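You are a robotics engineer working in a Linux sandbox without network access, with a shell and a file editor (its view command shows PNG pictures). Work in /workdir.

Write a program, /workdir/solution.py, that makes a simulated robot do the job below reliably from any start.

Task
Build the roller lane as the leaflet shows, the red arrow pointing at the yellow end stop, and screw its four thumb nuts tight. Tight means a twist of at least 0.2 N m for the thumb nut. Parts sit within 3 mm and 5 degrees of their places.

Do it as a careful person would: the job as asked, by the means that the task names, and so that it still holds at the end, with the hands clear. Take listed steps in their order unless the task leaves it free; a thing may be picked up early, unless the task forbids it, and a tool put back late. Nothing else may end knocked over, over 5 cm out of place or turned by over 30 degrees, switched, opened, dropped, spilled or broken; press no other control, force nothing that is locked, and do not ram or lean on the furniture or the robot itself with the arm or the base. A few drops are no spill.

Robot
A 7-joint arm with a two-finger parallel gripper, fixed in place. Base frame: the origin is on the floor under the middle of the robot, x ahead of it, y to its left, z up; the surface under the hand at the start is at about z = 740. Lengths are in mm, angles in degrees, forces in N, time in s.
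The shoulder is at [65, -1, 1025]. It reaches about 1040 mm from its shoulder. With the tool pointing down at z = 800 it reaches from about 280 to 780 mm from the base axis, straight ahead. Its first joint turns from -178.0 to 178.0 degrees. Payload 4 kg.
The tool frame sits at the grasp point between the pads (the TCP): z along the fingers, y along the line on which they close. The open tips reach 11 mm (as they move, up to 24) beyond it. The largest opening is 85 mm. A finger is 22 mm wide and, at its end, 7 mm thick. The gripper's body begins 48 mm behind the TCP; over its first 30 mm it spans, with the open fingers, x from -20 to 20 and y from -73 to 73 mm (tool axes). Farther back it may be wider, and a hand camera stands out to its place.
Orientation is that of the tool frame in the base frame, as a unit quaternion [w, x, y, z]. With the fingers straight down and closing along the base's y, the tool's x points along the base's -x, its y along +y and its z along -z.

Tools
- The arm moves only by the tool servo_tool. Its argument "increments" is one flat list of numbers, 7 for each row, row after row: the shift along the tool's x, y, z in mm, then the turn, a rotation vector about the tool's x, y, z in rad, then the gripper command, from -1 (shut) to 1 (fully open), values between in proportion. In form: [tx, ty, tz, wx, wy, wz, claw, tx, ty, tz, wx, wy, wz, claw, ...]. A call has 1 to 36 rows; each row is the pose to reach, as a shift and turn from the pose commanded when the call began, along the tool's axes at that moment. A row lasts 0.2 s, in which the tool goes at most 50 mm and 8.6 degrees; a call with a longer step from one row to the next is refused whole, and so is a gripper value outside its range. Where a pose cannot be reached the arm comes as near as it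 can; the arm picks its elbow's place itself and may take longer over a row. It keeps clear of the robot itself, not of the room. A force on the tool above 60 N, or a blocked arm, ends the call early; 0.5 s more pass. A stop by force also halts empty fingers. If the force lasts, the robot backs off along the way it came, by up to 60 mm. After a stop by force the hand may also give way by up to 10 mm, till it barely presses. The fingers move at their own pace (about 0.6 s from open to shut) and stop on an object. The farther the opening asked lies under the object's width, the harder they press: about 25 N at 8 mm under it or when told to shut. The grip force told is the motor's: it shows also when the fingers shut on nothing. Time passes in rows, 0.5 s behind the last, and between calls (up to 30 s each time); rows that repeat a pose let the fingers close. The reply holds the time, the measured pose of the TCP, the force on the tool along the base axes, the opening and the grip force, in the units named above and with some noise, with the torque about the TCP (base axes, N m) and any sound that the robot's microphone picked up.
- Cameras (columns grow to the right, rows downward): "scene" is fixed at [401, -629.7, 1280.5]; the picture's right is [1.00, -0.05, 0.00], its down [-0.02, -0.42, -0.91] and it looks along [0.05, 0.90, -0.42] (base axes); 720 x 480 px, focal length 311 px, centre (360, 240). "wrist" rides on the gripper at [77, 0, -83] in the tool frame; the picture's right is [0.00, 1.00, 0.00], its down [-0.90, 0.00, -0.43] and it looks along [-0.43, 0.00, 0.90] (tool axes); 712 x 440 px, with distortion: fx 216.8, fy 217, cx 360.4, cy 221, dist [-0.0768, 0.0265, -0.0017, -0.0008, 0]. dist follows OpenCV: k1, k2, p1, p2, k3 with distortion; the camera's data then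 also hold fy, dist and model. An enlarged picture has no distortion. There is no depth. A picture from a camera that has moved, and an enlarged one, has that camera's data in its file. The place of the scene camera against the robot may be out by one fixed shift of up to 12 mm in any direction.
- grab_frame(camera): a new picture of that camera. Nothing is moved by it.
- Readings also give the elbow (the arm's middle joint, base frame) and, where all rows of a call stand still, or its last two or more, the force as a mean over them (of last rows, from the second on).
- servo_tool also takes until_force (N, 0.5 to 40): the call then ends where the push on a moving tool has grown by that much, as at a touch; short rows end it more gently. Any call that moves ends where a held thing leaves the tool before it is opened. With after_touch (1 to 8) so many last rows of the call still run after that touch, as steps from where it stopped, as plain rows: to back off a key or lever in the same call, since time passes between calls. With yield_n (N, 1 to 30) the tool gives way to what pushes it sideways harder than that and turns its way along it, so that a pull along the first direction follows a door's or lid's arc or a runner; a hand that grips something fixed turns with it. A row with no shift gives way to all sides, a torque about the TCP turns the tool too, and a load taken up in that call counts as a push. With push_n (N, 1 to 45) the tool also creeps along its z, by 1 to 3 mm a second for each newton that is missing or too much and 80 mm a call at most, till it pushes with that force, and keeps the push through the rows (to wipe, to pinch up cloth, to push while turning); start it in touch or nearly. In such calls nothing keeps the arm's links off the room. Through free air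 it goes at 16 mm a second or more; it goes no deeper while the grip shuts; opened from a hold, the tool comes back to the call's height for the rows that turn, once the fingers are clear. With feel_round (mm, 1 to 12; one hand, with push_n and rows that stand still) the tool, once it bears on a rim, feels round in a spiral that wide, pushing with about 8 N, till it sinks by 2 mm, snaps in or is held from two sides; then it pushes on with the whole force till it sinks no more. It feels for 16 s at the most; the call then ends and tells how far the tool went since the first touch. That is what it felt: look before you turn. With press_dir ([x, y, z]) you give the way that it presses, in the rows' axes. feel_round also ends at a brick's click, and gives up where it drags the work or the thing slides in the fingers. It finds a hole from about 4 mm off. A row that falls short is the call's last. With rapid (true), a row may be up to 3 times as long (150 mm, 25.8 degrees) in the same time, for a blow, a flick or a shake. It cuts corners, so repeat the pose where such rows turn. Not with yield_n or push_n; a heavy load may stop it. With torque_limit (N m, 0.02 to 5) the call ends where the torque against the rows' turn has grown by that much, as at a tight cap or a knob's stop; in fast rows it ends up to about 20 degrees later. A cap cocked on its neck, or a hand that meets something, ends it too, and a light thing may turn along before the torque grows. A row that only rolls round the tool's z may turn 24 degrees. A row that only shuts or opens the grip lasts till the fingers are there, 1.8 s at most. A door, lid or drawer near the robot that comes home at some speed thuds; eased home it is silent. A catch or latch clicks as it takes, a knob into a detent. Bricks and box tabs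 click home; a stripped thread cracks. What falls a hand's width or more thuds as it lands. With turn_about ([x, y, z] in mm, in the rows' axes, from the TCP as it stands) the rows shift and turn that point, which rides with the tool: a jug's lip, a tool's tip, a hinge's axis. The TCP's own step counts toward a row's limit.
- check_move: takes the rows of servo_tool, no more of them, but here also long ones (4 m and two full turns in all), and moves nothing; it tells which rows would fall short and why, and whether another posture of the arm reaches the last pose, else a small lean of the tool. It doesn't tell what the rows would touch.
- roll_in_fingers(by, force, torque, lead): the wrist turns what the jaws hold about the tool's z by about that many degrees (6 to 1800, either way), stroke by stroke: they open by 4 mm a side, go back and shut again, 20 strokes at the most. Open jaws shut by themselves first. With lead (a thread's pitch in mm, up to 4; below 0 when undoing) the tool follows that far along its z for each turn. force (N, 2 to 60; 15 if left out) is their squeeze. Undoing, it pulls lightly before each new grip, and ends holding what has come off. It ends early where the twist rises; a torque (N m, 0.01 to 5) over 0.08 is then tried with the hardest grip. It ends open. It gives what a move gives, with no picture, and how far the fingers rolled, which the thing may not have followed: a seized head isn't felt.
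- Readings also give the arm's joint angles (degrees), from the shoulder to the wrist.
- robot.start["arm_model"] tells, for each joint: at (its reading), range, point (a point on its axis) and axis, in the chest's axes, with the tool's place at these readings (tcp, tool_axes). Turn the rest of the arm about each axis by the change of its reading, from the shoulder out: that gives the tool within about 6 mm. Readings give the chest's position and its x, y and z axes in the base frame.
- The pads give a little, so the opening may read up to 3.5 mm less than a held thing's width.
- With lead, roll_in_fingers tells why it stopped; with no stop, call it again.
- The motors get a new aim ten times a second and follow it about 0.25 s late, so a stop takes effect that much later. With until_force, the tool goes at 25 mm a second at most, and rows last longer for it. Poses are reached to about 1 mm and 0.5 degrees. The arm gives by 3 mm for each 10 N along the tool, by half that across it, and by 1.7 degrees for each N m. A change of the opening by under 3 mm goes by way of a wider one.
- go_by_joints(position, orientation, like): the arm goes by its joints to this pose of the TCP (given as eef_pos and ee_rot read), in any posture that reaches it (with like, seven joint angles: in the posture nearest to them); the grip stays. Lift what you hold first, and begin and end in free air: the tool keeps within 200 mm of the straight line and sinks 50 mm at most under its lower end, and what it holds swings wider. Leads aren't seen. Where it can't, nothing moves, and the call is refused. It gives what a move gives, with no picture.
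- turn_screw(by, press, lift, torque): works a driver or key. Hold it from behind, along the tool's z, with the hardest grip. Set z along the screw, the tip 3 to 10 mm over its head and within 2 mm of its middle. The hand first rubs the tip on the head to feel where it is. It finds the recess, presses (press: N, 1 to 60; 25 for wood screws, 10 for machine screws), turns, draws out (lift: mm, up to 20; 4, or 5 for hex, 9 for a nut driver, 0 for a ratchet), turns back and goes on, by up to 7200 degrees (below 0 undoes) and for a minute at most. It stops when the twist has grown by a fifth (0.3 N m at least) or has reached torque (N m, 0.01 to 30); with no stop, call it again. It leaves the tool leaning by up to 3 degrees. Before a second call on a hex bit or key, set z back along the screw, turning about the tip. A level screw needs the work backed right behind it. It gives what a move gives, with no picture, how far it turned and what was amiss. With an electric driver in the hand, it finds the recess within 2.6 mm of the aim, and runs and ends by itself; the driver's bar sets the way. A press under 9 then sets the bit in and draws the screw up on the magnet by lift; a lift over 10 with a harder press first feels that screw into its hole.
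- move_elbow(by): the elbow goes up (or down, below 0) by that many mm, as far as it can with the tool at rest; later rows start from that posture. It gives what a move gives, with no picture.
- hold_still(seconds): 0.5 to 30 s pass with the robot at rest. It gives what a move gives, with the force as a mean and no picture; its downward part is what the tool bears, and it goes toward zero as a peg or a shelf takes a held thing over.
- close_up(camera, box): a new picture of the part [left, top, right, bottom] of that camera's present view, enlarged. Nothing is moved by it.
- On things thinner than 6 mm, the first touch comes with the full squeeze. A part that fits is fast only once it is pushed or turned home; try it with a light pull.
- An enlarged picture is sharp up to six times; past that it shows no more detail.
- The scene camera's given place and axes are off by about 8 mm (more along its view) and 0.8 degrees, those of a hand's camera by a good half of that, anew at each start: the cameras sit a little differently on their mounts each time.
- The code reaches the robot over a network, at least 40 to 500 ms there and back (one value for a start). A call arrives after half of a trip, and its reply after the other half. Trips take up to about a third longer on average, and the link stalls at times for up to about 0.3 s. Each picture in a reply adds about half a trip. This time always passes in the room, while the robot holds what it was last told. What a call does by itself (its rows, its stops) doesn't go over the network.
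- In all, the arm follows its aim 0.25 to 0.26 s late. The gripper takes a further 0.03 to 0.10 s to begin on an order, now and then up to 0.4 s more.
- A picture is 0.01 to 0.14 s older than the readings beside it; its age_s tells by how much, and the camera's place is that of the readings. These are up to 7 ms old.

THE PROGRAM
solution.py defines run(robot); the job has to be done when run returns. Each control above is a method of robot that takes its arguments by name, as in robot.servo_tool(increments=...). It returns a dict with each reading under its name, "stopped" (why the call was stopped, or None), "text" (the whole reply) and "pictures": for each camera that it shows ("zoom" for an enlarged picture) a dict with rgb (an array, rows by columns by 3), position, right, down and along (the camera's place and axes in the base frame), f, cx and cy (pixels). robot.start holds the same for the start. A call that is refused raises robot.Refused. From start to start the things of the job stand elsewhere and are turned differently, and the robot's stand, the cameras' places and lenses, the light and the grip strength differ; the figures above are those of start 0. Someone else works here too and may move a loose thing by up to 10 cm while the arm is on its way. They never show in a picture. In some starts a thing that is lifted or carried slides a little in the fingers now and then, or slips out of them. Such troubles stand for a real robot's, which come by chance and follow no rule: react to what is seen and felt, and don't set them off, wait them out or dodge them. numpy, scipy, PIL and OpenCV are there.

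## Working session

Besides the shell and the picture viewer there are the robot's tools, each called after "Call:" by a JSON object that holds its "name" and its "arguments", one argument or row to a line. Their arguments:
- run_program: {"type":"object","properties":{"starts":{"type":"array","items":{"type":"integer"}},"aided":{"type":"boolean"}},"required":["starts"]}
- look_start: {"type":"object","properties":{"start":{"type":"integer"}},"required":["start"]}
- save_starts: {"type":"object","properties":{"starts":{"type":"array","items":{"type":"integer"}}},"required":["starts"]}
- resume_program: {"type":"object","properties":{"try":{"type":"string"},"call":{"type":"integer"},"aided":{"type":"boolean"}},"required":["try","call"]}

Start 0 reads:
time: 0.0
eef_pos: [175.9, 455.5, 990.8]
ee_rot: [0.0, 0.0, 1.0, 0.0]
ft_force: [0.6, 0.6, 0.8]
moment: [-0.02, -0.05, 0.0]
width: 85.4
grasp_force: 0.0
joint angles: [75.9, 24.5, 0.5, 85.5, -0.2, 70.0, 104.6]
elbow: [109.5, 168.5, 1406.1]
chest position: [-0.0, 0.0, 1024.8]
chest axes: [[1.0, 0.0, 0.0], [0.0, 1.0, 0.0], [0.0, 0.0, 1.0]]
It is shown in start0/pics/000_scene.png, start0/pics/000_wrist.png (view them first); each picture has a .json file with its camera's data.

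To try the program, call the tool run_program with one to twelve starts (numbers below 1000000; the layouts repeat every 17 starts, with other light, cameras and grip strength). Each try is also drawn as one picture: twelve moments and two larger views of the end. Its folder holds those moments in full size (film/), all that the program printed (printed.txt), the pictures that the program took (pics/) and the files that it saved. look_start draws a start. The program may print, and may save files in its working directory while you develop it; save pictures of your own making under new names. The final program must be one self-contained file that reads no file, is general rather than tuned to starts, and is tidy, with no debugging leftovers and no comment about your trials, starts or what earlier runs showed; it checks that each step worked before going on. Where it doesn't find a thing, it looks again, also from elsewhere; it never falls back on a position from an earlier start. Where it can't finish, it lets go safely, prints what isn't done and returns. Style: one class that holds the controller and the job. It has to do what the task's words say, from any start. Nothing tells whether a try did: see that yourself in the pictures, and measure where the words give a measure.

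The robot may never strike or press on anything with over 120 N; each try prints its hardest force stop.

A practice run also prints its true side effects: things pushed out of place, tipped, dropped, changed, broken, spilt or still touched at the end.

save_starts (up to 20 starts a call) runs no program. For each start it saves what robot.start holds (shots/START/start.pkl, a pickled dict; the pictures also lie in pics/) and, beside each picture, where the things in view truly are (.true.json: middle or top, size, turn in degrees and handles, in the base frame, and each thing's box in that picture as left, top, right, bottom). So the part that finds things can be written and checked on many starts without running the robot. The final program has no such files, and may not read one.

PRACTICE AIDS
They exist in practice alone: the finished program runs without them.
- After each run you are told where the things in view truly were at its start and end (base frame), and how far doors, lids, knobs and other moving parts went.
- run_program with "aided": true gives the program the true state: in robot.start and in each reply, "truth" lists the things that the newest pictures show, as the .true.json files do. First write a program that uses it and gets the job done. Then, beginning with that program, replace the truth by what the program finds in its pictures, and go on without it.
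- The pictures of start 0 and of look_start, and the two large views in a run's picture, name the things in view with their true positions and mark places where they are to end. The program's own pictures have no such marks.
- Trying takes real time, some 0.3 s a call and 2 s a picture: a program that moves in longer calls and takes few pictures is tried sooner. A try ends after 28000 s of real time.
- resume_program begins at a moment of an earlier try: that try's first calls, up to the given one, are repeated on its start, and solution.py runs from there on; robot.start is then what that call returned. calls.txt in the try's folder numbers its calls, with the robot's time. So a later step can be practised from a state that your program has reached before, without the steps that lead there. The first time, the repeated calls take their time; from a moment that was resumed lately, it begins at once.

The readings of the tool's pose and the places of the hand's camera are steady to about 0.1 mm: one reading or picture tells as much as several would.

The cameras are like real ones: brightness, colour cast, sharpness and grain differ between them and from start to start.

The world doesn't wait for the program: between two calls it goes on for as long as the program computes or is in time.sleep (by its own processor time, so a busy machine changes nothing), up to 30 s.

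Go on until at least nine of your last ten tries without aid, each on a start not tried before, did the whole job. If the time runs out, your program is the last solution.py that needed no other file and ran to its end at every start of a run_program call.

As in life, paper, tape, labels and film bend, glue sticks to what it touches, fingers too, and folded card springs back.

```bash
cd /workdir && ls -laR . | head -50 && cat start0/pics/*.json && nproc && free -g && python3 -c "import cv2, numpy, scipy; print(cv2.__version__, numpy.__version__, scipy.__version__)"
```

```text
.:
total 16
drwxr-xr-x  4 agent agent 4096 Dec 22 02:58 .
drwxr-xr-x 22 root  root  4096 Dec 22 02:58 ..
drwxr-xr-x  2 agent agent 4096 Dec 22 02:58 pics
drwxr-xr-x  3 agent agent 4096 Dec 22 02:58 start0

./pics:
total 8
drwxr-xr-x 2 agent agent 4096 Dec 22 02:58 .
drwxr-xr-x 4 agent agent 4096 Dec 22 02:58 ..

./start0:
total 12
drwxr-xr-x 3 agent agent 4096 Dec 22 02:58 .
drwxr-xr-x 4 agent agent 4096 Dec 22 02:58 ..
drwxr-xr-x 2 agent agent 4096 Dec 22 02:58 pics

./start0/pics:
total 884
drwxr-xr-x 2 agent agent   4096 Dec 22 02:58 .
drwxr-xr-x 3 agent agent   4096 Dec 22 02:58 ..
-rw-r--r-- 1 agent agent    196 Jan  1  1970 000_scene.json
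-rw-r--r-- 1 agent agent 502723 Jan  1  1970 000_scene.png
-rw-r--r-- 1 agent agent    272 Jan  1  1970 000_wrist.json
-rw-r--r-- 1 agent agent 382491 Jan  1  1970 000_wrist.png
{"position": [401.0, -629.7, 1280.5], "right": [0.9988, -0.0499, 0.0], "down": [-0.0212, -0.424, -0.9054], "along": [0.0451, 0.9043, -0.4245], "f": 311.1, "cx": 360.0, "cy": 240.0, "age_s": 0.022}{"position": [99.5, 455.4, 1075.2], "right": [-0.0005, 1.0, 0.0002], "down": [0.9025, 0.0004, 0.4307], "along": [0.4307, 0.0004, -0.9025], "f": 216.8, "cx": 360.4, "cy": 221.0, "fy": 217.0, "dist": [-0.0768, 0.0265, -0.0017, -0.0008, 0], "model": "radial", "age_s": 0.024}2
               total        used        free      shared  buff/cache   available
Mem:               3           0           3           0           0           3
Swap:              0           0           0
4.12.0 2.3.5 1.16.1
```

View /workdir/start0/pics/000_scene.png

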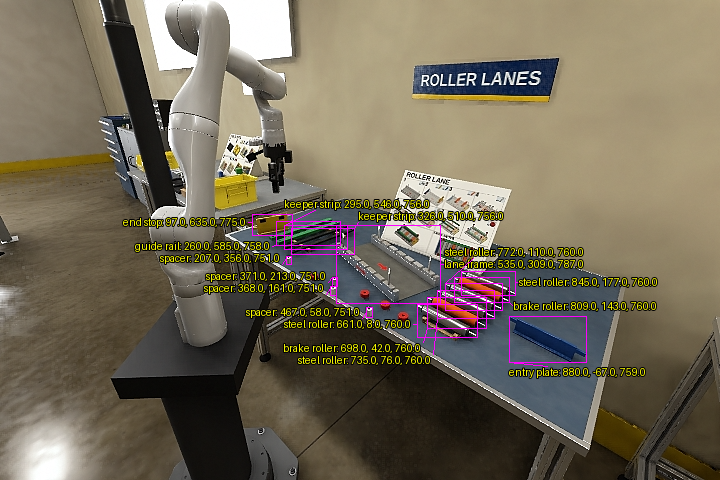

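View /workdir/start0/pics/000_wrist.png

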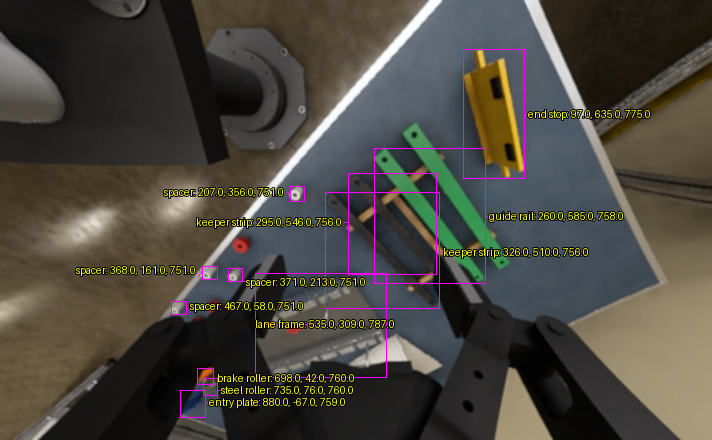

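Call:
{"name": "save_starts", "arguments": {
  "starts": [0,1,2,3,4,5,6,7,8,9,10,11,12,13,14,15,16]
}}

```text
shots/0: start.pkl, pics/000_scene.true.json, pics/000_wrist.true.json
shots/1: start.pkl, pics/000_scene.true.json, pics/000_wrist.true.json
shots/2: start.pkl, pics/000_scene.true.json, pics/000_wrist.true.json
shots/3: start.pkl, pics/000_scene.true.json, pics/000_wrist.true.json
shots/4: start.pkl, pics/000_scene.true.json, pics/000_wrist.true.json
shots/5: start.pkl, pics/000_scene.true.json, pics/000_wrist.true.json
shots/6: start.pkl, pics/000_scene.true.json, pics/000_wrist.true.json
shots/7: start.pkl, pics/000_scene.true.json, pics/000_wrist.true.json
shots/8: start.pkl, pics/000_scene.true.json, pics/000_wrist.true.json
shots/9: start.pkl, pics/000_scene.true.json, pics/000_wrist.true.json
shots/10: start.pkl, pics/000_scene.true.json, pics/000_wrist.true.json
shots/11: start.pkl, pics/000_scene.true.json, pics/000_wrist.true.json
shots/12: start.pkl, pics/000_scene.true.json, pics/000_wrist.true.json
shots/13: start.pkl, pics/000_scene.true.json, pics/000_wrist.true.json
shots/14: start.pkl, pics/000_scene.true.json, pics/000_wrist.true.json
shots/15: start.pkl, pics/000_scene.true.json, pics/000_wrist.true.json
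shots/16: start.pkl, pics/000_scene.true.json, pics/000_wrist.true.json
```

Call:
{"name": "look_start", "arguments": {
  "start": 1
}}

```text
time: 0.0
eef_pos: [407.7, 241.7, 1097.2]
ee_rot: [0.0, 0.0, 1.0, 0.0]
ft_force: [-0.6, -0.6, 0.0]
moment: [0.01, -0.01, 0.0]
width: 85.3
grasp_force: 0.2
joint angles: [26.1, 15.7, -11.8, 78.9, 3.2, 85.6, 142.3]
elbow: [162.5, 43.9, 1426.2]
chest position: [-0.1, -0.1, 1025.0]
chest axes: [[1.0, -0.0004, 0.0], [0.0004, 1.0, 0.0], [0.0, 0.0, 1.0]]
pictures: runs/002_start1/pics/000_scene.png, runs/002_start1/pics/000_wrist.png
```

```bash
cd /workdir && ls -R shots/0 && cat shots/0/pics/000_scene.true.json | python3 -m json.tool --compact | head -c 9000; echo; cat shots/0/pics/000_wrist.true.json | head -c 3000; python3 -c "
import pickle
s=pickle.load(open('shots/0/start.pkl','rb'))
for k,v in s.items():
    if k!='pictures': print(k,':',v)
for k,v in s['pictures'].items(): print(k,{a:(b if a!='rgb' else b.shape) for a,b in v.items()})
"
```

```text
shots/0:
pics
start.pkl

shots/0/pics:
000_scene.json
000_scene.png
000_scene.true.json
000_wrist.json
000_wrist.png
000_wrist.true.json
{"time_s":0.0,"things":[{"name":"lane frame","centre":[535.0,309.0,787.0],"size":[368.0,172.0,95.0],"yaw":-62.0,"tilt":0,"foot_top_z":[740.0,835.0],"box":[336,225,440,303]},{"name":"steel roller","centre":[772.0,110.0,760.0],"size":[28.0,170.0,28.0],"yaw":43.0,"tilt":0,"foot_top_z":[746.0,774.0],"box":[445,283,502,310]},{"name":"steel roller","centre":[661.0,8.0,760.0],"size":[28.0,170.0,28.0],"yaw":43.0,"tilt":0,"foot_top_z":[746.0,774.0],"box":[417,304,477,337]},{"name":"brake roller","centre":[698.0,42.0,760.0],"size":[28.0,170.0,28.0],"yaw":43.0,"tilt":0,"foot_top_z":[746.0,774.0],"box":[427,297,486,328]},{"name":"steel roller","centre":[845.0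,177.0,760.0],"size":[28.0,170.0,28.0],"yaw":43.0,"tilt":0,"foot_top_z":[746.0,774.0],"box":[461,271,515,295]},{"name":"steel roller","centre":[735.0,76.0,760.0],"size":[28.0,170.0,28.0],"yaw":43.0,"tilt":0,"foot_top_z":[746.0,774.0],"box":[437,290,494,318]},{"name":"brake roller","centre":[809.0,143.0,760.0],"size":[28.0,170.0,28.0],"yaw":43.0,"tilt":0,"foot_top_z":[746.0,774.0],"box":[454,277,509,302]},{"name":"end stop","centre":[97.0,635.0,775.0],"size":[22.0,170.0,70.0],"yaw":117.0,"tilt":0,"foot_top_z":[740.0,810.0],"box":[252,214,292,235]},{"name":"entry plate","centre":[880.0,-67.0,759.0],"size":[22.0,170.0,39.0],"yaw":-140.0,"tilt":0,"foot_top_z":[740.0,779.0],"box":[509,316,586,362]},{"name":"spacer","centre":[368.0,161.0,751.0],"size":[16.0,16.0,22.0],"yaw":170.0,"tilt":0,"foot_top_z":[740.0,762.0],"box":[330,286,336,295]},{"name":"spacer","centre":[207.0,356.0,751.0],"size":[16.0,16.0,22.0],"yaw":175.0,"tilt":0,"foot_top_z":[740.0,762.0],"box":[286,256,291,264]},{"name":"keeper strip","centre":[326.0,510.0,756.0],"size":[310.0,16.0,8.0],"yaw":41.0,"tilt":0,"foot_top_z":[752.0,760.0],"box":[291,228,354,254]},{"name":"guide rail","centre":[260.0,585.0,758.0],"size":[310.0,22.0,12.0],"yaw":41.0,"tilt":0,"foot_top_z":[752.0,764.0],"box":[276,221,340,245]},{"name":"spacer","centre":[467.0,58.0,751.0],"size":[16.0,16.0,22.0],"yaw":-49.0,"tilt":0,"foot_top_z":[740.0,762.0],"box":[366,307,372,317]},{"name":"spacer","centre":[371.0,213.0,751.0],"size":[16.0,16.0,22.0],"yaw":6.0,"tilt":0,"foot_top_z":[740.0,762.0],"box":[332,277,337,286]},{"name":"keeper strip","centre":[295.0,546.0,756.0],"size":[310.0,16.0,8.0],"yaw":41.0,"tilt":0,"foot_top_z":[752.0,760.0],"box":[284,225,347,249]}]}

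{"time_s": 0.0, "things": [{"name": "lane frame", "centre": [535.0, 309.0, 787.0], "size": [368.0, 172.0, 95.0], "yaw": -62.0, "tilt": 0, "foot_top_z": [740.0, 835.0], "box": [255, 273, 386, 377]}, {"name": "steel roller", "centre": [772.0, 110.0, 760.0], "size": [28.0, 170.0, 28.0], "yaw": 43.0, "tilt": 0, "foot_top_z": [746.0, 774.0]}, {"name": "steel roller", "centre": [661.0, 8.0, 760.0], "size": [28.0, 170.0, 28.0], "yaw": 43.0, "tilt": 0, "foot_top_z": [746.0, 774.0]}, {"name": "brake roller", "centre": [698.0, 42.0, 760.0], "size": [28.0, 170.0, 28.0], "yaw": 43.0, "tilt": 0, "foot_top_z": [746.0, 774.0], "box": [197, 368, 213, 384]}, {"name": "steel roller", "centre": [845.0, 177.0, 760.0], "size": [28.0, 170.0, 28.0], "yaw": 43.0, "tilt": 0, "foot_top_z": [746.0, 774.0]}, {"name": "steel roller", "centre": [735.0, 76.0, 760.0], "size": [28.0, 170.0, 28.0], "yaw": 43.0, "tilt": 0, "foot_top_z": [746.0, 774.0], "box": [203, 378, 217, 395]}, {"name": "brake roller", "centre": [809.0, 143.0, 760.0], "size": [28.0, 170.0, 28.0], "yaw": 43.0, "tilt": 0, "foot_top_z": [746.0, 774.0]}, {"name": "end stop", "centre": [97.0, 635.0, 775.0], "size": [22.0, 170.0, 70.0], "yaw": 117.0, "tilt": 0, "foot_top_z": [740.0, 810.0], "box": [463, 49, 524, 178]}, {"name": "entry plate", "centre": [880.0, -67.0, 759.0], "size": [22.0, 170.0, 39.0], "yaw": -140.0, "tilt": 0, "foot_top_z": [740.0, 779.0], "box": [180, 390, 205, 417]}, {"name": "spacer", "centre": [368.0, 161.0, 751.0], "size": [16.0, 16.0, 22.0], "yaw": 170.0, "tilt": 0, "foot_top_z": [740.0, 762.0], "box": [202, 266, 217, 279]}, {"name": "spacer", "centre": [207.0, 356.0, 751.0], "size": [16.0, 16.0, 22.0], "yaw": 175.0, "tilt": 0, "foot_top_z": [740.0, 762.0], "box": [290, 186, 304, 201]}, {"name": "keeper strip", "centre":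 [326.0, 510.0, 756.0], "size": [310.0, 16.0, 8.0], "yaw": 41.0, "tilt": 0, "foot_top_z": [752.0, 760.0], "box": [325, 192, 439, 308]}, {"name": "guide rail", "centre": [260.0, 585.0, 758.0], "size": [310.0, 22.0, 12.0], "yaw": 41.0, "tilt": 0, "foot_top_z": [752.0, 764.0], "box": [374, 148, 485, 283]}, {"name": "spacer", "centre": [467.0, 58.0, 751.0], "size": [16.0, 16.0, 22.0], "yaw": -49.0, "tilt": 0, "foot_top_z": [740.0, 762.0], "box": [171, 301, 186, 314]}, {"name": "spacer", "centre": [371.0, 213.0, 751.0], "size": [16.0, 16.0, 22.0], "yaw": 6.0, "tilt": 0, "foot_top_z": [740.0, 762.0], "box": [228, 268, 242, 281]}, {"name": "keeper strip", "centre": [295.0, 546.0, 756.0], "size": [310.0, 16.0, 8.0], "yaw": 41.0, "tilt": 0, "foot_top_z": [752.0, 760.0], "box": [348, 173, 436, 274]}]}stopped : None
text : time: 0.0
eef_pos: [175.9, 455.5, 990.8]
ee_rot: [0.0, 0.0, 1.0, 0.0]
ft_force: [0.6, 0.6, 0.8]
moment: [-0.02, -0.05, 0.0]
width: 85.4
grasp_force: 0.0
joint angles: [75.9, 24.5, 0.5, 85.5, -0.2, 70.0, 104.6]
elbow: [109.5, 168.5, 1406.1]
chest position: [-0.0, 0.0, 1024.8]
chest axes: [[1.0, 0.0, 0.0], [0.0, 1.0, 0.0], [0.0, 0.0, 1.0]]
time : 0.0
eef_pos : [175.9, 455.5, 990.8]
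ee_rot : [0.0, 0.0, 1.0, 0.0]
ft_force : [0.6, 0.6, 0.8]
moment : [-0.02, -0.05, 0.0]
width : 85.4
grasp_force : 0.0
joint angles : [75.9, 24.5, 0.5, 85.5, -0.2, 70.0, 104.6]
elbow : [109.5, 168.5, 1406.1]
chest position : [-0.0, 0.0, 1024.8]
chest axes : [[1.0, 0.0, 0.0], [0.0, 1.0, 0.0], [0.0, 0.0, 1.0]]
arm_model : {'at': [75.89, 24.49, 0.48, 85.45, -0.22, 70.05, 104.62], 'range': [[-175.0, 175.0], [-126.0, 126.0], [-175.0, 175.0], [2.0, 145.0], [-175.0, 175.0], [-117.0, 117.0], [-175.0, 175.0]], 'point': [[60.0, 0.0, -128.4], [65.2, -1.3, 0.0], [92.6, 81.7, 191.5], [107.7, 167.9, 382.9], [151.0, 359.1, 311.8], [176.0, 455.5, 275.6], [175.8, 455.6, 108.2]], 'axis': [[0.0, 0.0, 1.0], [-0.9699, 0.2437, 0.0], [-0.101, -0.4021, -0.91], [-0.9679, 0.2511, -0.0035], [-0.2372, -0.9096, 0.3411], [-0.9676, 0.2524, 0.0001], [0.0, -0.0002, 1.0]], 'slides': [False, False, False, False, False, False, False], 'tcp': [175.8, 455.6, -33.9], 'tool_axes': [[-1.0, -0.0001, 0.0], [-0.0001, 1.0, 0.0002], [0.0, 0.0002, -1.0]]}
scene {'position': array([ 401. , -629.7, 1280.5]), 'right': array([ 0.9988, -0.0499,  0.    ]), 'down': array([-0.0212, -0.424 , -0.9054]), 'along': array([ 0.0451,  0.9043, -0.4245]), 'f': 311.1, 'cx': 360.0, 'cy': 240.0, 'age_s': 0.022, 'rgb': (480, 720, 3)}
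wrist {'position': array([  99.5,  455.4, 1075.2]), 'right': array([-5.e-04,  1.e+00,  2.e-04]), 'down': array([9.025e-01, 4.000e-04, 4.307e-01]), 'along': array([ 4.307e-01,  4.000e-04, -9.025e-01]), 'f': 216.8, 'cx': 360.4, 'cy': 221.0, 'fy': 217.0, 'dist': array([-0.0768,  0.0265, -0.0017, -0.0008,  0.    ]), 'model': 'radial', 'age_s': 0.024, 'rgb': (440, 712, 3)}
```

View /workdir/runs/002_start1/pics/000_scene.png

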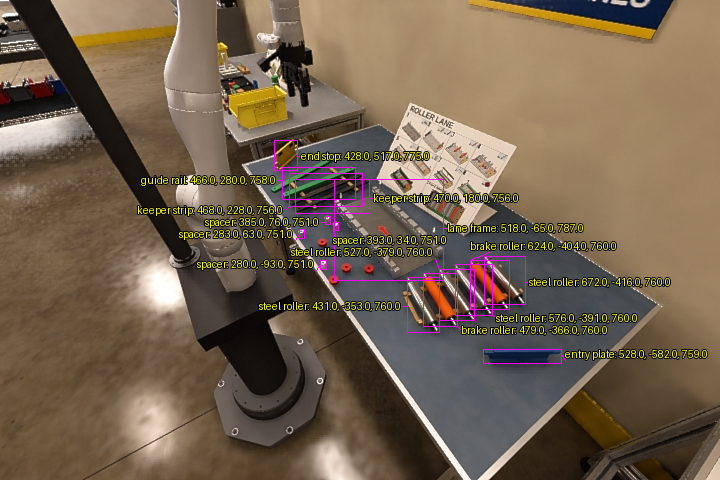

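View /workdir/runs/002_start1/pics/000_wrist.png

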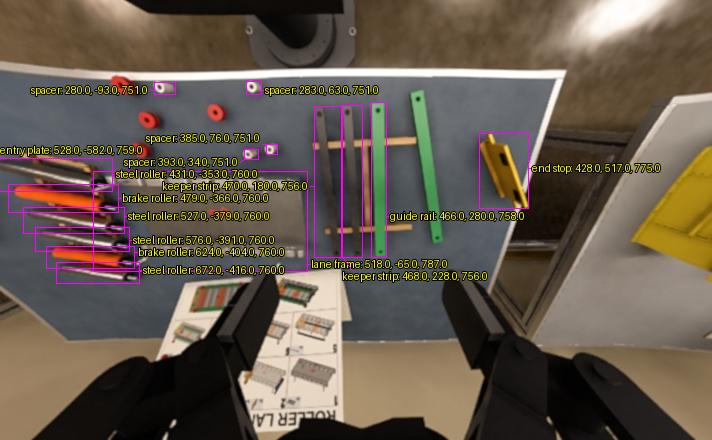

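```bash
cd /workdir && cat > tab.py <<'E'
import json,pickle,numpy as np
for s in range(17):
    d=pickle.load(open(f'shots/{s}/start.pkl','rb'))
    print('== start',s,'eef',d['eef_pos'],d['ee_rot'],'scene',d['pictures']['scene']['position'],d['pictures']['scene']['along'],d['pictures']['scene']['f'],d['pictures']['scene']['rgb'].shape,'wrist',d['pictures']['wrist']['f'],d['pictures']['wrist']['rgb'].shape,d['pictures']['wrist']['dist'],d['chest position'] if 'chest position' in d else '')
    seen={}
    for c in ('scene','wrist'):
        t=json.load(open(f'shots/{s}/pics/000_{c}.true.json'))
        for th in t['things']:
            seen[(th['name'],tuple(th['centre']))]=th
    for k in sorted(seen): 
        th=seen[k]; print('   ',th['name'],th['centre'],th['size'],th['yaw'],th['tilt'], round(np.hypot(*th['centre'][:2])), [x for x in th if x not in ('name','centre','size','yaw','tilt','foot_top_z','box')])
E
python3 tab.py > tab.txt; grep == tab.txt; sed -n 1,80p tab.txt
python3 -c "
from PIL import Image
ims=[Image.open(f'shots/{s}/pics/000_scene.png') for s in range(17)]
W,H=720,480
for k in range(3):
    m=Image.new('RGB',(W*3,H*2))
    for i,im in enumerate(ims[k*6:k*6+6]): m.paste(im,((i%3)*W,(i//3)*H))
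    m.save(f'pics/sc{k}.png')
"
```

```text
== start 0 eef [175.9, 455.5, 990.8] [0.0, 0.0, 1.0, 0.0] scene [ 401.  -629.7 1280.5] [ 0.0451  0.9043 -0.4245] 311.1 (480, 720, 3) wrist 216.8 (440, 712, 3) [-0.0768  0.0265 -0.0017 -0.0008  0.    ] [-0.0, 0.0, 1024.8]
== start 1 eef [407.7, 241.7, 1097.2] [0.0, 0.0, 1.0, 0.0] scene [  58.6 -636.6 1434.2] [ 0.3829  0.5969 -0.7051] 310.4 (480, 720, 3) wrist 216.8 (440, 712, 3) [-0.0768  0.0265 -0.0017 -0.0008  0.    ] [-0.1, -0.1, 1025.0]
== start 2 eef [441.1, -129.7, 1051.2] [0.0, 0.001, 1.0, 0.0] scene [  65.  -645.8 1273.8] [ 0.668   0.1842 -0.721 ] 288.6 (480, 720, 3) wrist 216.8 (440, 712, 3) [-0.0768  0.0265 -0.0017 -0.0008  0.    ] [-0.0, 0.0, 1024.8]
== start 3 eef [206.5, -410.9, 1036.8] [0.0, 0.0, 1.0, 0.0] scene [ 401.8 -640.5 1269.7] [ 0.0813  0.4228 -0.9026] 255.9 (480, 720, 3) wrist 216.8 (440, 712, 3) [-0.0768  0.0265 -0.0017 -0.0008  0.    ] [-0.1, 0.0, 1024.7]
== start 4 eef [391.9, 149.2, 1000.3] [0.0, 0.0, 1.0, 0.0] scene [ 229.7 -489.7 1272.6] [ 0.4311  0.4612 -0.7756] 295.0 (480, 720, 3) wrist 216.8 (440, 712, 3) [-0.0768  0.0265 -0.0017 -0.0008  0.    ] [-0.1, -0.0, 1024.9]
== start 5 eef [464.5, 12.6, 1085.3] [0.0, 0.0, 1.0, 0.0] scene [  61.1  495.6 1430.9] [ 0.4923 -0.1938 -0.8486] 282.6 (480, 720, 3) wrist 216.8 (440, 712, 3) [-0.0768  0.0265 -0.0017 -0.0008  0.    ] [0.0, -0.0, 1024.9]
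== start 6 eef [422.9, 180.3, 1088.1] [0.0, 0.0, 1.0, 0.0] scene [ 223.7  646.2 1428.1] [ 0.1646 -0.1704 -0.9715] 241.3 (480, 720, 3) wrist 216.8 (440, 712, 3) [-0.0768  0.0265 -0.0017 -0.0008  0.    ] [-0.0, 0.1, 1024.8]
== start 7 eef [505.8, 178.9, 1007.5] [0.0, 0.0, 1.0, 0.0] scene [ 217.7  641.5 1429.4] [-0.1027 -0.3817 -0.9186] 298.8 (480, 720, 3) wrist 216.8 (440, 712, 3) [-0.0768  0.0265 -0.0017 -0.0008  0.    ] [-0.0, 0.1, 1024.6]
== start 8 eef [535.0, 94.1, 990.0] [0.0, 0.0, 1.0, 0.0] scene [ 397.   492.6 1269.1] [-0.1353 -0.3325 -0.9334] 241.3 (480, 720, 3) wrist 216.8 (440, 712, 3) [-0.0768  0.0265 -0.0017 -0.0008  0.    ] [0.0, -0.1, 1024.8]
== start 9 eef [299.5, -298.0, 1006.0] [0.0, 0.0, 1.0, 0.0] scene [ 404.9 -641.6 1429.7] [ 0.2196  0.3757 -0.9003] 292.5 (480, 720, 3) wrist 216.8 (440, 712, 3) [-0.0768  0.0265 -0.0017 -0.0008  0.    ] [0.1, -0.0, 1024.8]
== start 10 eef [271.9, -395.9, 1052.2] [0.0, 0.0, 1.0, 0.0] scene [  64.5  491.7 1435. ] [ 0.6466 -0.3691 -0.6676] 314.9 (480, 720, 3) wrist 216.8 (440, 712, 3) [-0.0768  0.0265 -0.0017 -0.0008  0.    ] [-0.1, 0.1, 1024.9]
== start 11 eef [455.4, 61.7, 1080.3] [0.0, 0.0, 1.0, 0.0] scene [ 392.2  641.6 1430.7] [-0.3478 -0.3724 -0.8604] 277.2 (480, 720, 3) wrist 216.8 (440, 712, 3) [-0.0768  0.0265 -0.0017 -0.0008  0.    ] [0.1, -0.1, 1024.8]
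== start 12 eef [106.1, 361.1, 1082.5] [0.0, 0.0, 1.0, 0.0] scene [ 395.5  642.9 1429.1] [-0.1962 -0.3136 -0.9291] 275.2 (480, 720, 3) wrist 216.8 (440, 712, 3) [-0.0768  0.0265 -0.0017 -0.0008  0.    ] [0.3, -0.1, 1025.0]
== start 13 eef [124.5, 442.7, 1008.9] [0.0, 0.0, 1.0, 0.0] scene [ 395.   498.6 1428.1] [-0.2246 -0.0649 -0.9723] 274.5 (480, 720, 3) wrist 216.8 (440, 712, 3) [-0.0768  0.0265 -0.0017 -0.0008  0.    ] [-0.1, 0.0, 1024.9]
== start 14 eef [482.6, -249.8, 1009.5] [0.0, 0.0, 1.0, 0.0] scene [ 228.4 -642.  1270.8] [ 0.3738  0.354  -0.8573] 243.5 (480, 720, 3) wrist 216.8 (440, 712, 3) [-0.0768  0.0265 -0.0017 -0.0008  0.    ] [0.0, 0.1, 1024.6]
== start 15 eef [470.4, -272.1, 1048.2] [0.0, 0.0, 1.0, 0.0] scene [  64.2  641.3 1434.9] [ 0.6309 -0.3833 -0.6745] 334.9 (480, 720, 3) wrist 216.8 (440, 712, 3) [-0.0768  0.0265 -0.0017 -0.0008  0.    ] [0.0, -0.1, 1024.9]
== start 16 eef [459.8, 12.8, 1058.3] [0.0, 0.0, 1.0, 0.0] scene [  55.7  648.1 1428.3] [ 0.2551 -0.0811 -0.9635] 241.3 (480, 720, 3) wrist 216.8 (440, 712, 3) [-0.0768  0.0265 -0.0017 -0.0008  0.    ] [0.0, 0.2, 1024.9]
== start 0 eef [175.9, 455.5, 990.8] [0.0, 0.0, 1.0, 0.0] scene [ 401.  -629.7 1280.5] [ 0.0451  0.9043 -0.4245] 311.1 (480, 720, 3) wrist 216.8 (440, 712, 3) [-0.0768  0.0265 -0.0017 -0.0008  0.    ] [-0.0, 0.0, 1024.8]
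    brake roller [698.0, 42.0, 760.0] [28.0, 170.0, 28.0] 43.0 0 699 []
    brake roller [809.0, 143.0, 760.0] [28.0, 170.0, 28.0] 43.0 0 822 []
    end stop [97.0, 635.0, 775.0] [22.0, 170.0, 70.0] 117.0 0 642 []
    entry plate [880.0, -67.0, 759.0] [22.0, 170.0, 39.0] -140.0 0 883 []
    guide rail [260.0, 585.0, 758.0] [310.0, 22.0, 12.0] 41.0 0 640 []
    keeper strip [295.0, 546.0, 756.0] [310.0, 16.0, 8.0] 41.0 0 621 []
    keeper strip [326.0, 510.0, 756.0] [310.0, 16.0, 8.0] 41.0 0 605 []
    lane frame [535.0, 309.0, 787.0] [368.0, 172.0, 95.0] -62.0 0 618 []
    spacer [207.0, 356.0, 751.0] [16.0, 16.0, 22.0] 175.0 0 412 []
    spacer [368.0, 161.0, 751.0] [16.0, 16.0, 22.0] 170.0 0 402 []
    spacer [371.0, 213.0, 751.0] [16.0, 16.0, 22.0] 6.0 0 428 []
    spacer [467.0, 58.0, 751.0] [16.0, 16.0, 22.0] -49.0 0 471 []
    steel roller [661.0, 8.0, 760.0] [28.0, 170.0, 28.0] 43.0 0 661 []
    steel roller [735.0, 76.0, 760.0] [28.0, 170.0, 28.0] 43.0 0 739 []
    steel roller [772.0, 110.0, 760.0] [28.0, 170.0, 28.0] 43.0 0 780 []
    steel roller [845.0, 177.0, 760.0] [28.0, 170.0, 28.0] 43.0 0 863 []
== start 1 eef [407.7, 241.7, 1097.2] [0.0, 0.0, 1.0, 0.0] scene [  58.6 -636.6 1434.2] [ 0.3829  0.5969 -0.7051] 310.4 (480, 720, 3) wrist 216.8 (440, 712, 3) [-0.0768  0.0265 -0.0017 -0.0008  0.    ] [-0.1, -0.1, 1025.0]
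    brake roller [479.0, -366.0, 760.0] [28.0, 170.0, 28.0] -15.0 0 603 []
    brake roller [624.0, -404.0, 760.0] [28.0, 170.0, 28.0] -15.0 0 743 []
    end stop [428.0, 517.0, 775.0] [22.0, 170.0, 70.0] 124.0 0 671 []
    entry plate [528.0, -582.0, 759.0] [22.0, 170.0, 39.0] 57.0 0 786 []
    guide rail [466.0, 280.0, 758.0] [310.0, 22.0, 12.0] 3.0 0 544 []
    keeper strip [468.0, 228.0, 756.0] [310.0, 16.0, 8.0] 3.0 0 521 []
    keeper strip [470.0, 180.0, 756.0] [310.0, 16.0, 8.0] 3.0 0 503 []
    lane frame [518.0, -65.0, 787.0] [368.0, 172.0, 95.0] 88.0 0 522 []
    spacer [280.0, -93.0, 751.0] [16.0, 16.0, 22.0] 113.0 0 295 []
    spacer [283.0, 63.0, 751.0] [16.0, 16.0, 22.0] -82.0 0 290 []
    spacer [385.0, 76.0, 751.0] [16.0, 16.0, 22.0] -116.0 0 392 []
    spacer [393.0, 34.0, 751.0] [16.0, 16.0, 22.0] -50.0 0 394 []
    steel roller [431.0, -353.0, 760.0] [28.0, 170.0, 28.0] -15.0 0 557 []
    steel roller [527.0, -379.0, 760.0] [28.0, 170.0, 28.0] -15.0 0 649 []
    steel roller [576.0, -391.0, 760.0] [28.0, 170.0, 28.0] -15.0 0 696 []
    steel roller [672.0, -416.0, 760.0] [28.0, 170.0, 28.0] -15.0 0 790 []
== start 2 eef [441.1, -129.7, 1051.2] [0.0, 0.001, 1.0, 0.0] scene [  65.  -645.8 1273.8] [ 0.668   0.1842 -0.721 ] 288.6 (480, 720, 3) wrist 216.8 (440, 712, 3) [-0.0768  0.0265 -0.0017 -0.0008  0.    ] [-0.0, 0.0, 1024.8]
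    brake roller [391.0, -520.0, 760.0] [28.0, 170.0, 28.0] 1.0 0 651 []
    brake roller [540.0, -518.0, 760.0] [28.0, 170.0, 28.0] 1.0 0 748 []
    end stop [469.0, 321.0, 775.0] [22.0, 170.0, 70.0] -59.0 0 568 []
    entry plate [363.0, -716.0, 759.0] [22.0, 170.0, 39.0] 48.0 0 803 []
    guide rail [530.0, 172.0, 758.0] [310.0, 22.0, 12.0] -2.0 0 557 []
    keeper strip [527.0, 72.0, 756.0] [310.0, 16.0, 8.0] -2.0 0 532 []
    keeper strip [529.0, 120.0, 756.0] [310.0, 16.0, 8.0] -2.0 0 542 []
    lane frame [487.0, -184.0, 787.0] [368.0, 172.0, 95.0] -82.0 0 521 []
    spacer [310.0, -64.0, 751.0] [16.0, 16.0, 22.0] 69.0 0 317 []
    spacer [314.0, 34.0, 751.0] [16.0, 16.0, 22.0] 77.0 0 316 []
    spacer [331.0, -199.0, 751.0] [16.0, 16.0, 22.0] 0.0 0 386 []
    spacer [344.0, 140.0, 751.0] [16.0, 16.0, 22.0] -37.0 0 371 []
    steel roller [341.0, -521.0, 760.0] [28.0, 170.0, 28.0] 1.0 0 623 []
    steel roller [441.0, -519.0, 760.0] [28.0, 170.0, 28.0] 1.0 0 681 []
    steel roller [490.0, -518.0, 760.0] [28.0, 170.0, 28.0] 1.0 0 713 []
    steel roller [590.0, -517.0, 760.0] [28.0, 170.0, 28.0] 1.0 0 784 []
== start 3 eef [206.5, -410.9, 1036.8] [0.0, 0.0, 1.0, 0.0] scene [ 401.8 -640.5 1269.7] [ 0.0813  0.4228 -0.9026] 255.9 (480, 720, 3) wrist 216.8 (440, 712, 3) [-0.0768  0.0265 -0.0017 -0.0008  0.    ] [-0.1, 0.0, 1024.7]
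    brake roller [395.0, -478.0, 760.0] [28.0, 170.0, 28.0] -7.0 0 620 []
    brake roller [544.0, -496.0, 760.0] [28.0, 170.0, 28.0] -7.0 0 736 []
    end stop [381.0, 367.0, 775.0] [22.0, 170.0, 70.0] 101.0 0 529 []
    entry plate [569.0, -643.0, 759.0] [22.0, 170.0, 39.0] -83.0 0 859 []
    guide rail [500.0, 215.0, 758.0] [310.0, 22.0, 12.0] 6.0 0 544 []
    keeper strip [506.0, 163.0, 756.0] [310.0, 16.0, 8.0] 6.0 0 532 []
    keeper strip [511.0, 115.0, 756.0] [310.0, 16.0, 8.0] 6.0 0 524 []
    lane frame [463.0, -170.0, 787.0] [368.0, 172.0, 95.0] 89.0 0 493 []
    spacer [273.0, -45.0, 751.0] [16.0, 16.0, 22.0] 64.0 0 277 []
    spacer [303.0, -1.0, 751.0] [16.0, 16.0, 22.0] -154.0 0 303 []
    spacer [320.0, 171.0, 751.0] [16.0, 16.0, 22.0] 104.0 0 363 []
    spacer [636.0, -58.0, 751.0] [16.0, 16.0, 22.0] 77.0 0 639 []
    steel roller [345.0, -471.0, 760.0] [28.0, 170.0, 28.0] -7.0 0 584 []
    steel roller [444.0, -484.0, 760.0] [28.0, 170.0, 28.0] -7.0 0 657 []
    steel roller [494.0, -490.0, 760.0] [28.0, 170.0, 28.0] -7.0 0 696 []
    steel roller [749.0, -464.0, 754.0] [28.0, 170.0, 28.0] 20.0 0 881 []
== start 4 eef [391.9, 149.2, 1000.3] [0.0, 0.0, 1.0, 0.0] scene [ 229.7 -489.7 1272.6] [ 0.4311  0.4612 -0.7756] 295.0 (480, 720, 3) wrist 216.8 (440, 712, 3) [-0.0768  0.0265 -0.0017 -0.0008  0.    ] [-0.1, -0.0, 1024.9]
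    brake roller [470.0, -306.0, 760.0] [28.0, 170.0, 28.0] -17.0 0 561 []
    brake roller [613.0, -350.0, 760.0] [28.0, 170.0, 28.0] -17.0 0 706 []
    end stop [400.0, 477.0, 775.0] [22.0, 170.0, 70.0] 75.0 0 623 []
    entry plate [442.0, -502.0, 759.0] [22.0, 170.0, 39.0] 88.0 0 669 []
    guide rail [478.0, 339.0, 758.0] [310.0, 22.0, 12.0] 2.0 0 586 []
    keeper strip [479.0, 287.0, 756.0] [310.0, 16.0, 8.0] 2.0 0 558 []
    keeper strip [481.0, 239.0, 756.0] [310.0, 16.0, 8.0] 2.0 0 537 []
    lane frame [463.0, 16.0, 787.0] [368.0, 172.0, 95.0] -89.0 0 463 []
    spacer [306.0, 97.0, 751.0] [16.0, 16.0, 22.0] -49.0 0 321 []
    spacer [319.0, 152.0, 751.0] [16.0, 16.0, 22.0] -139.0 0 353 []
    spacer [346.0, -136.0, 751.0] [16.0, 16.0, 22.0] 16.0 0 372 []
```

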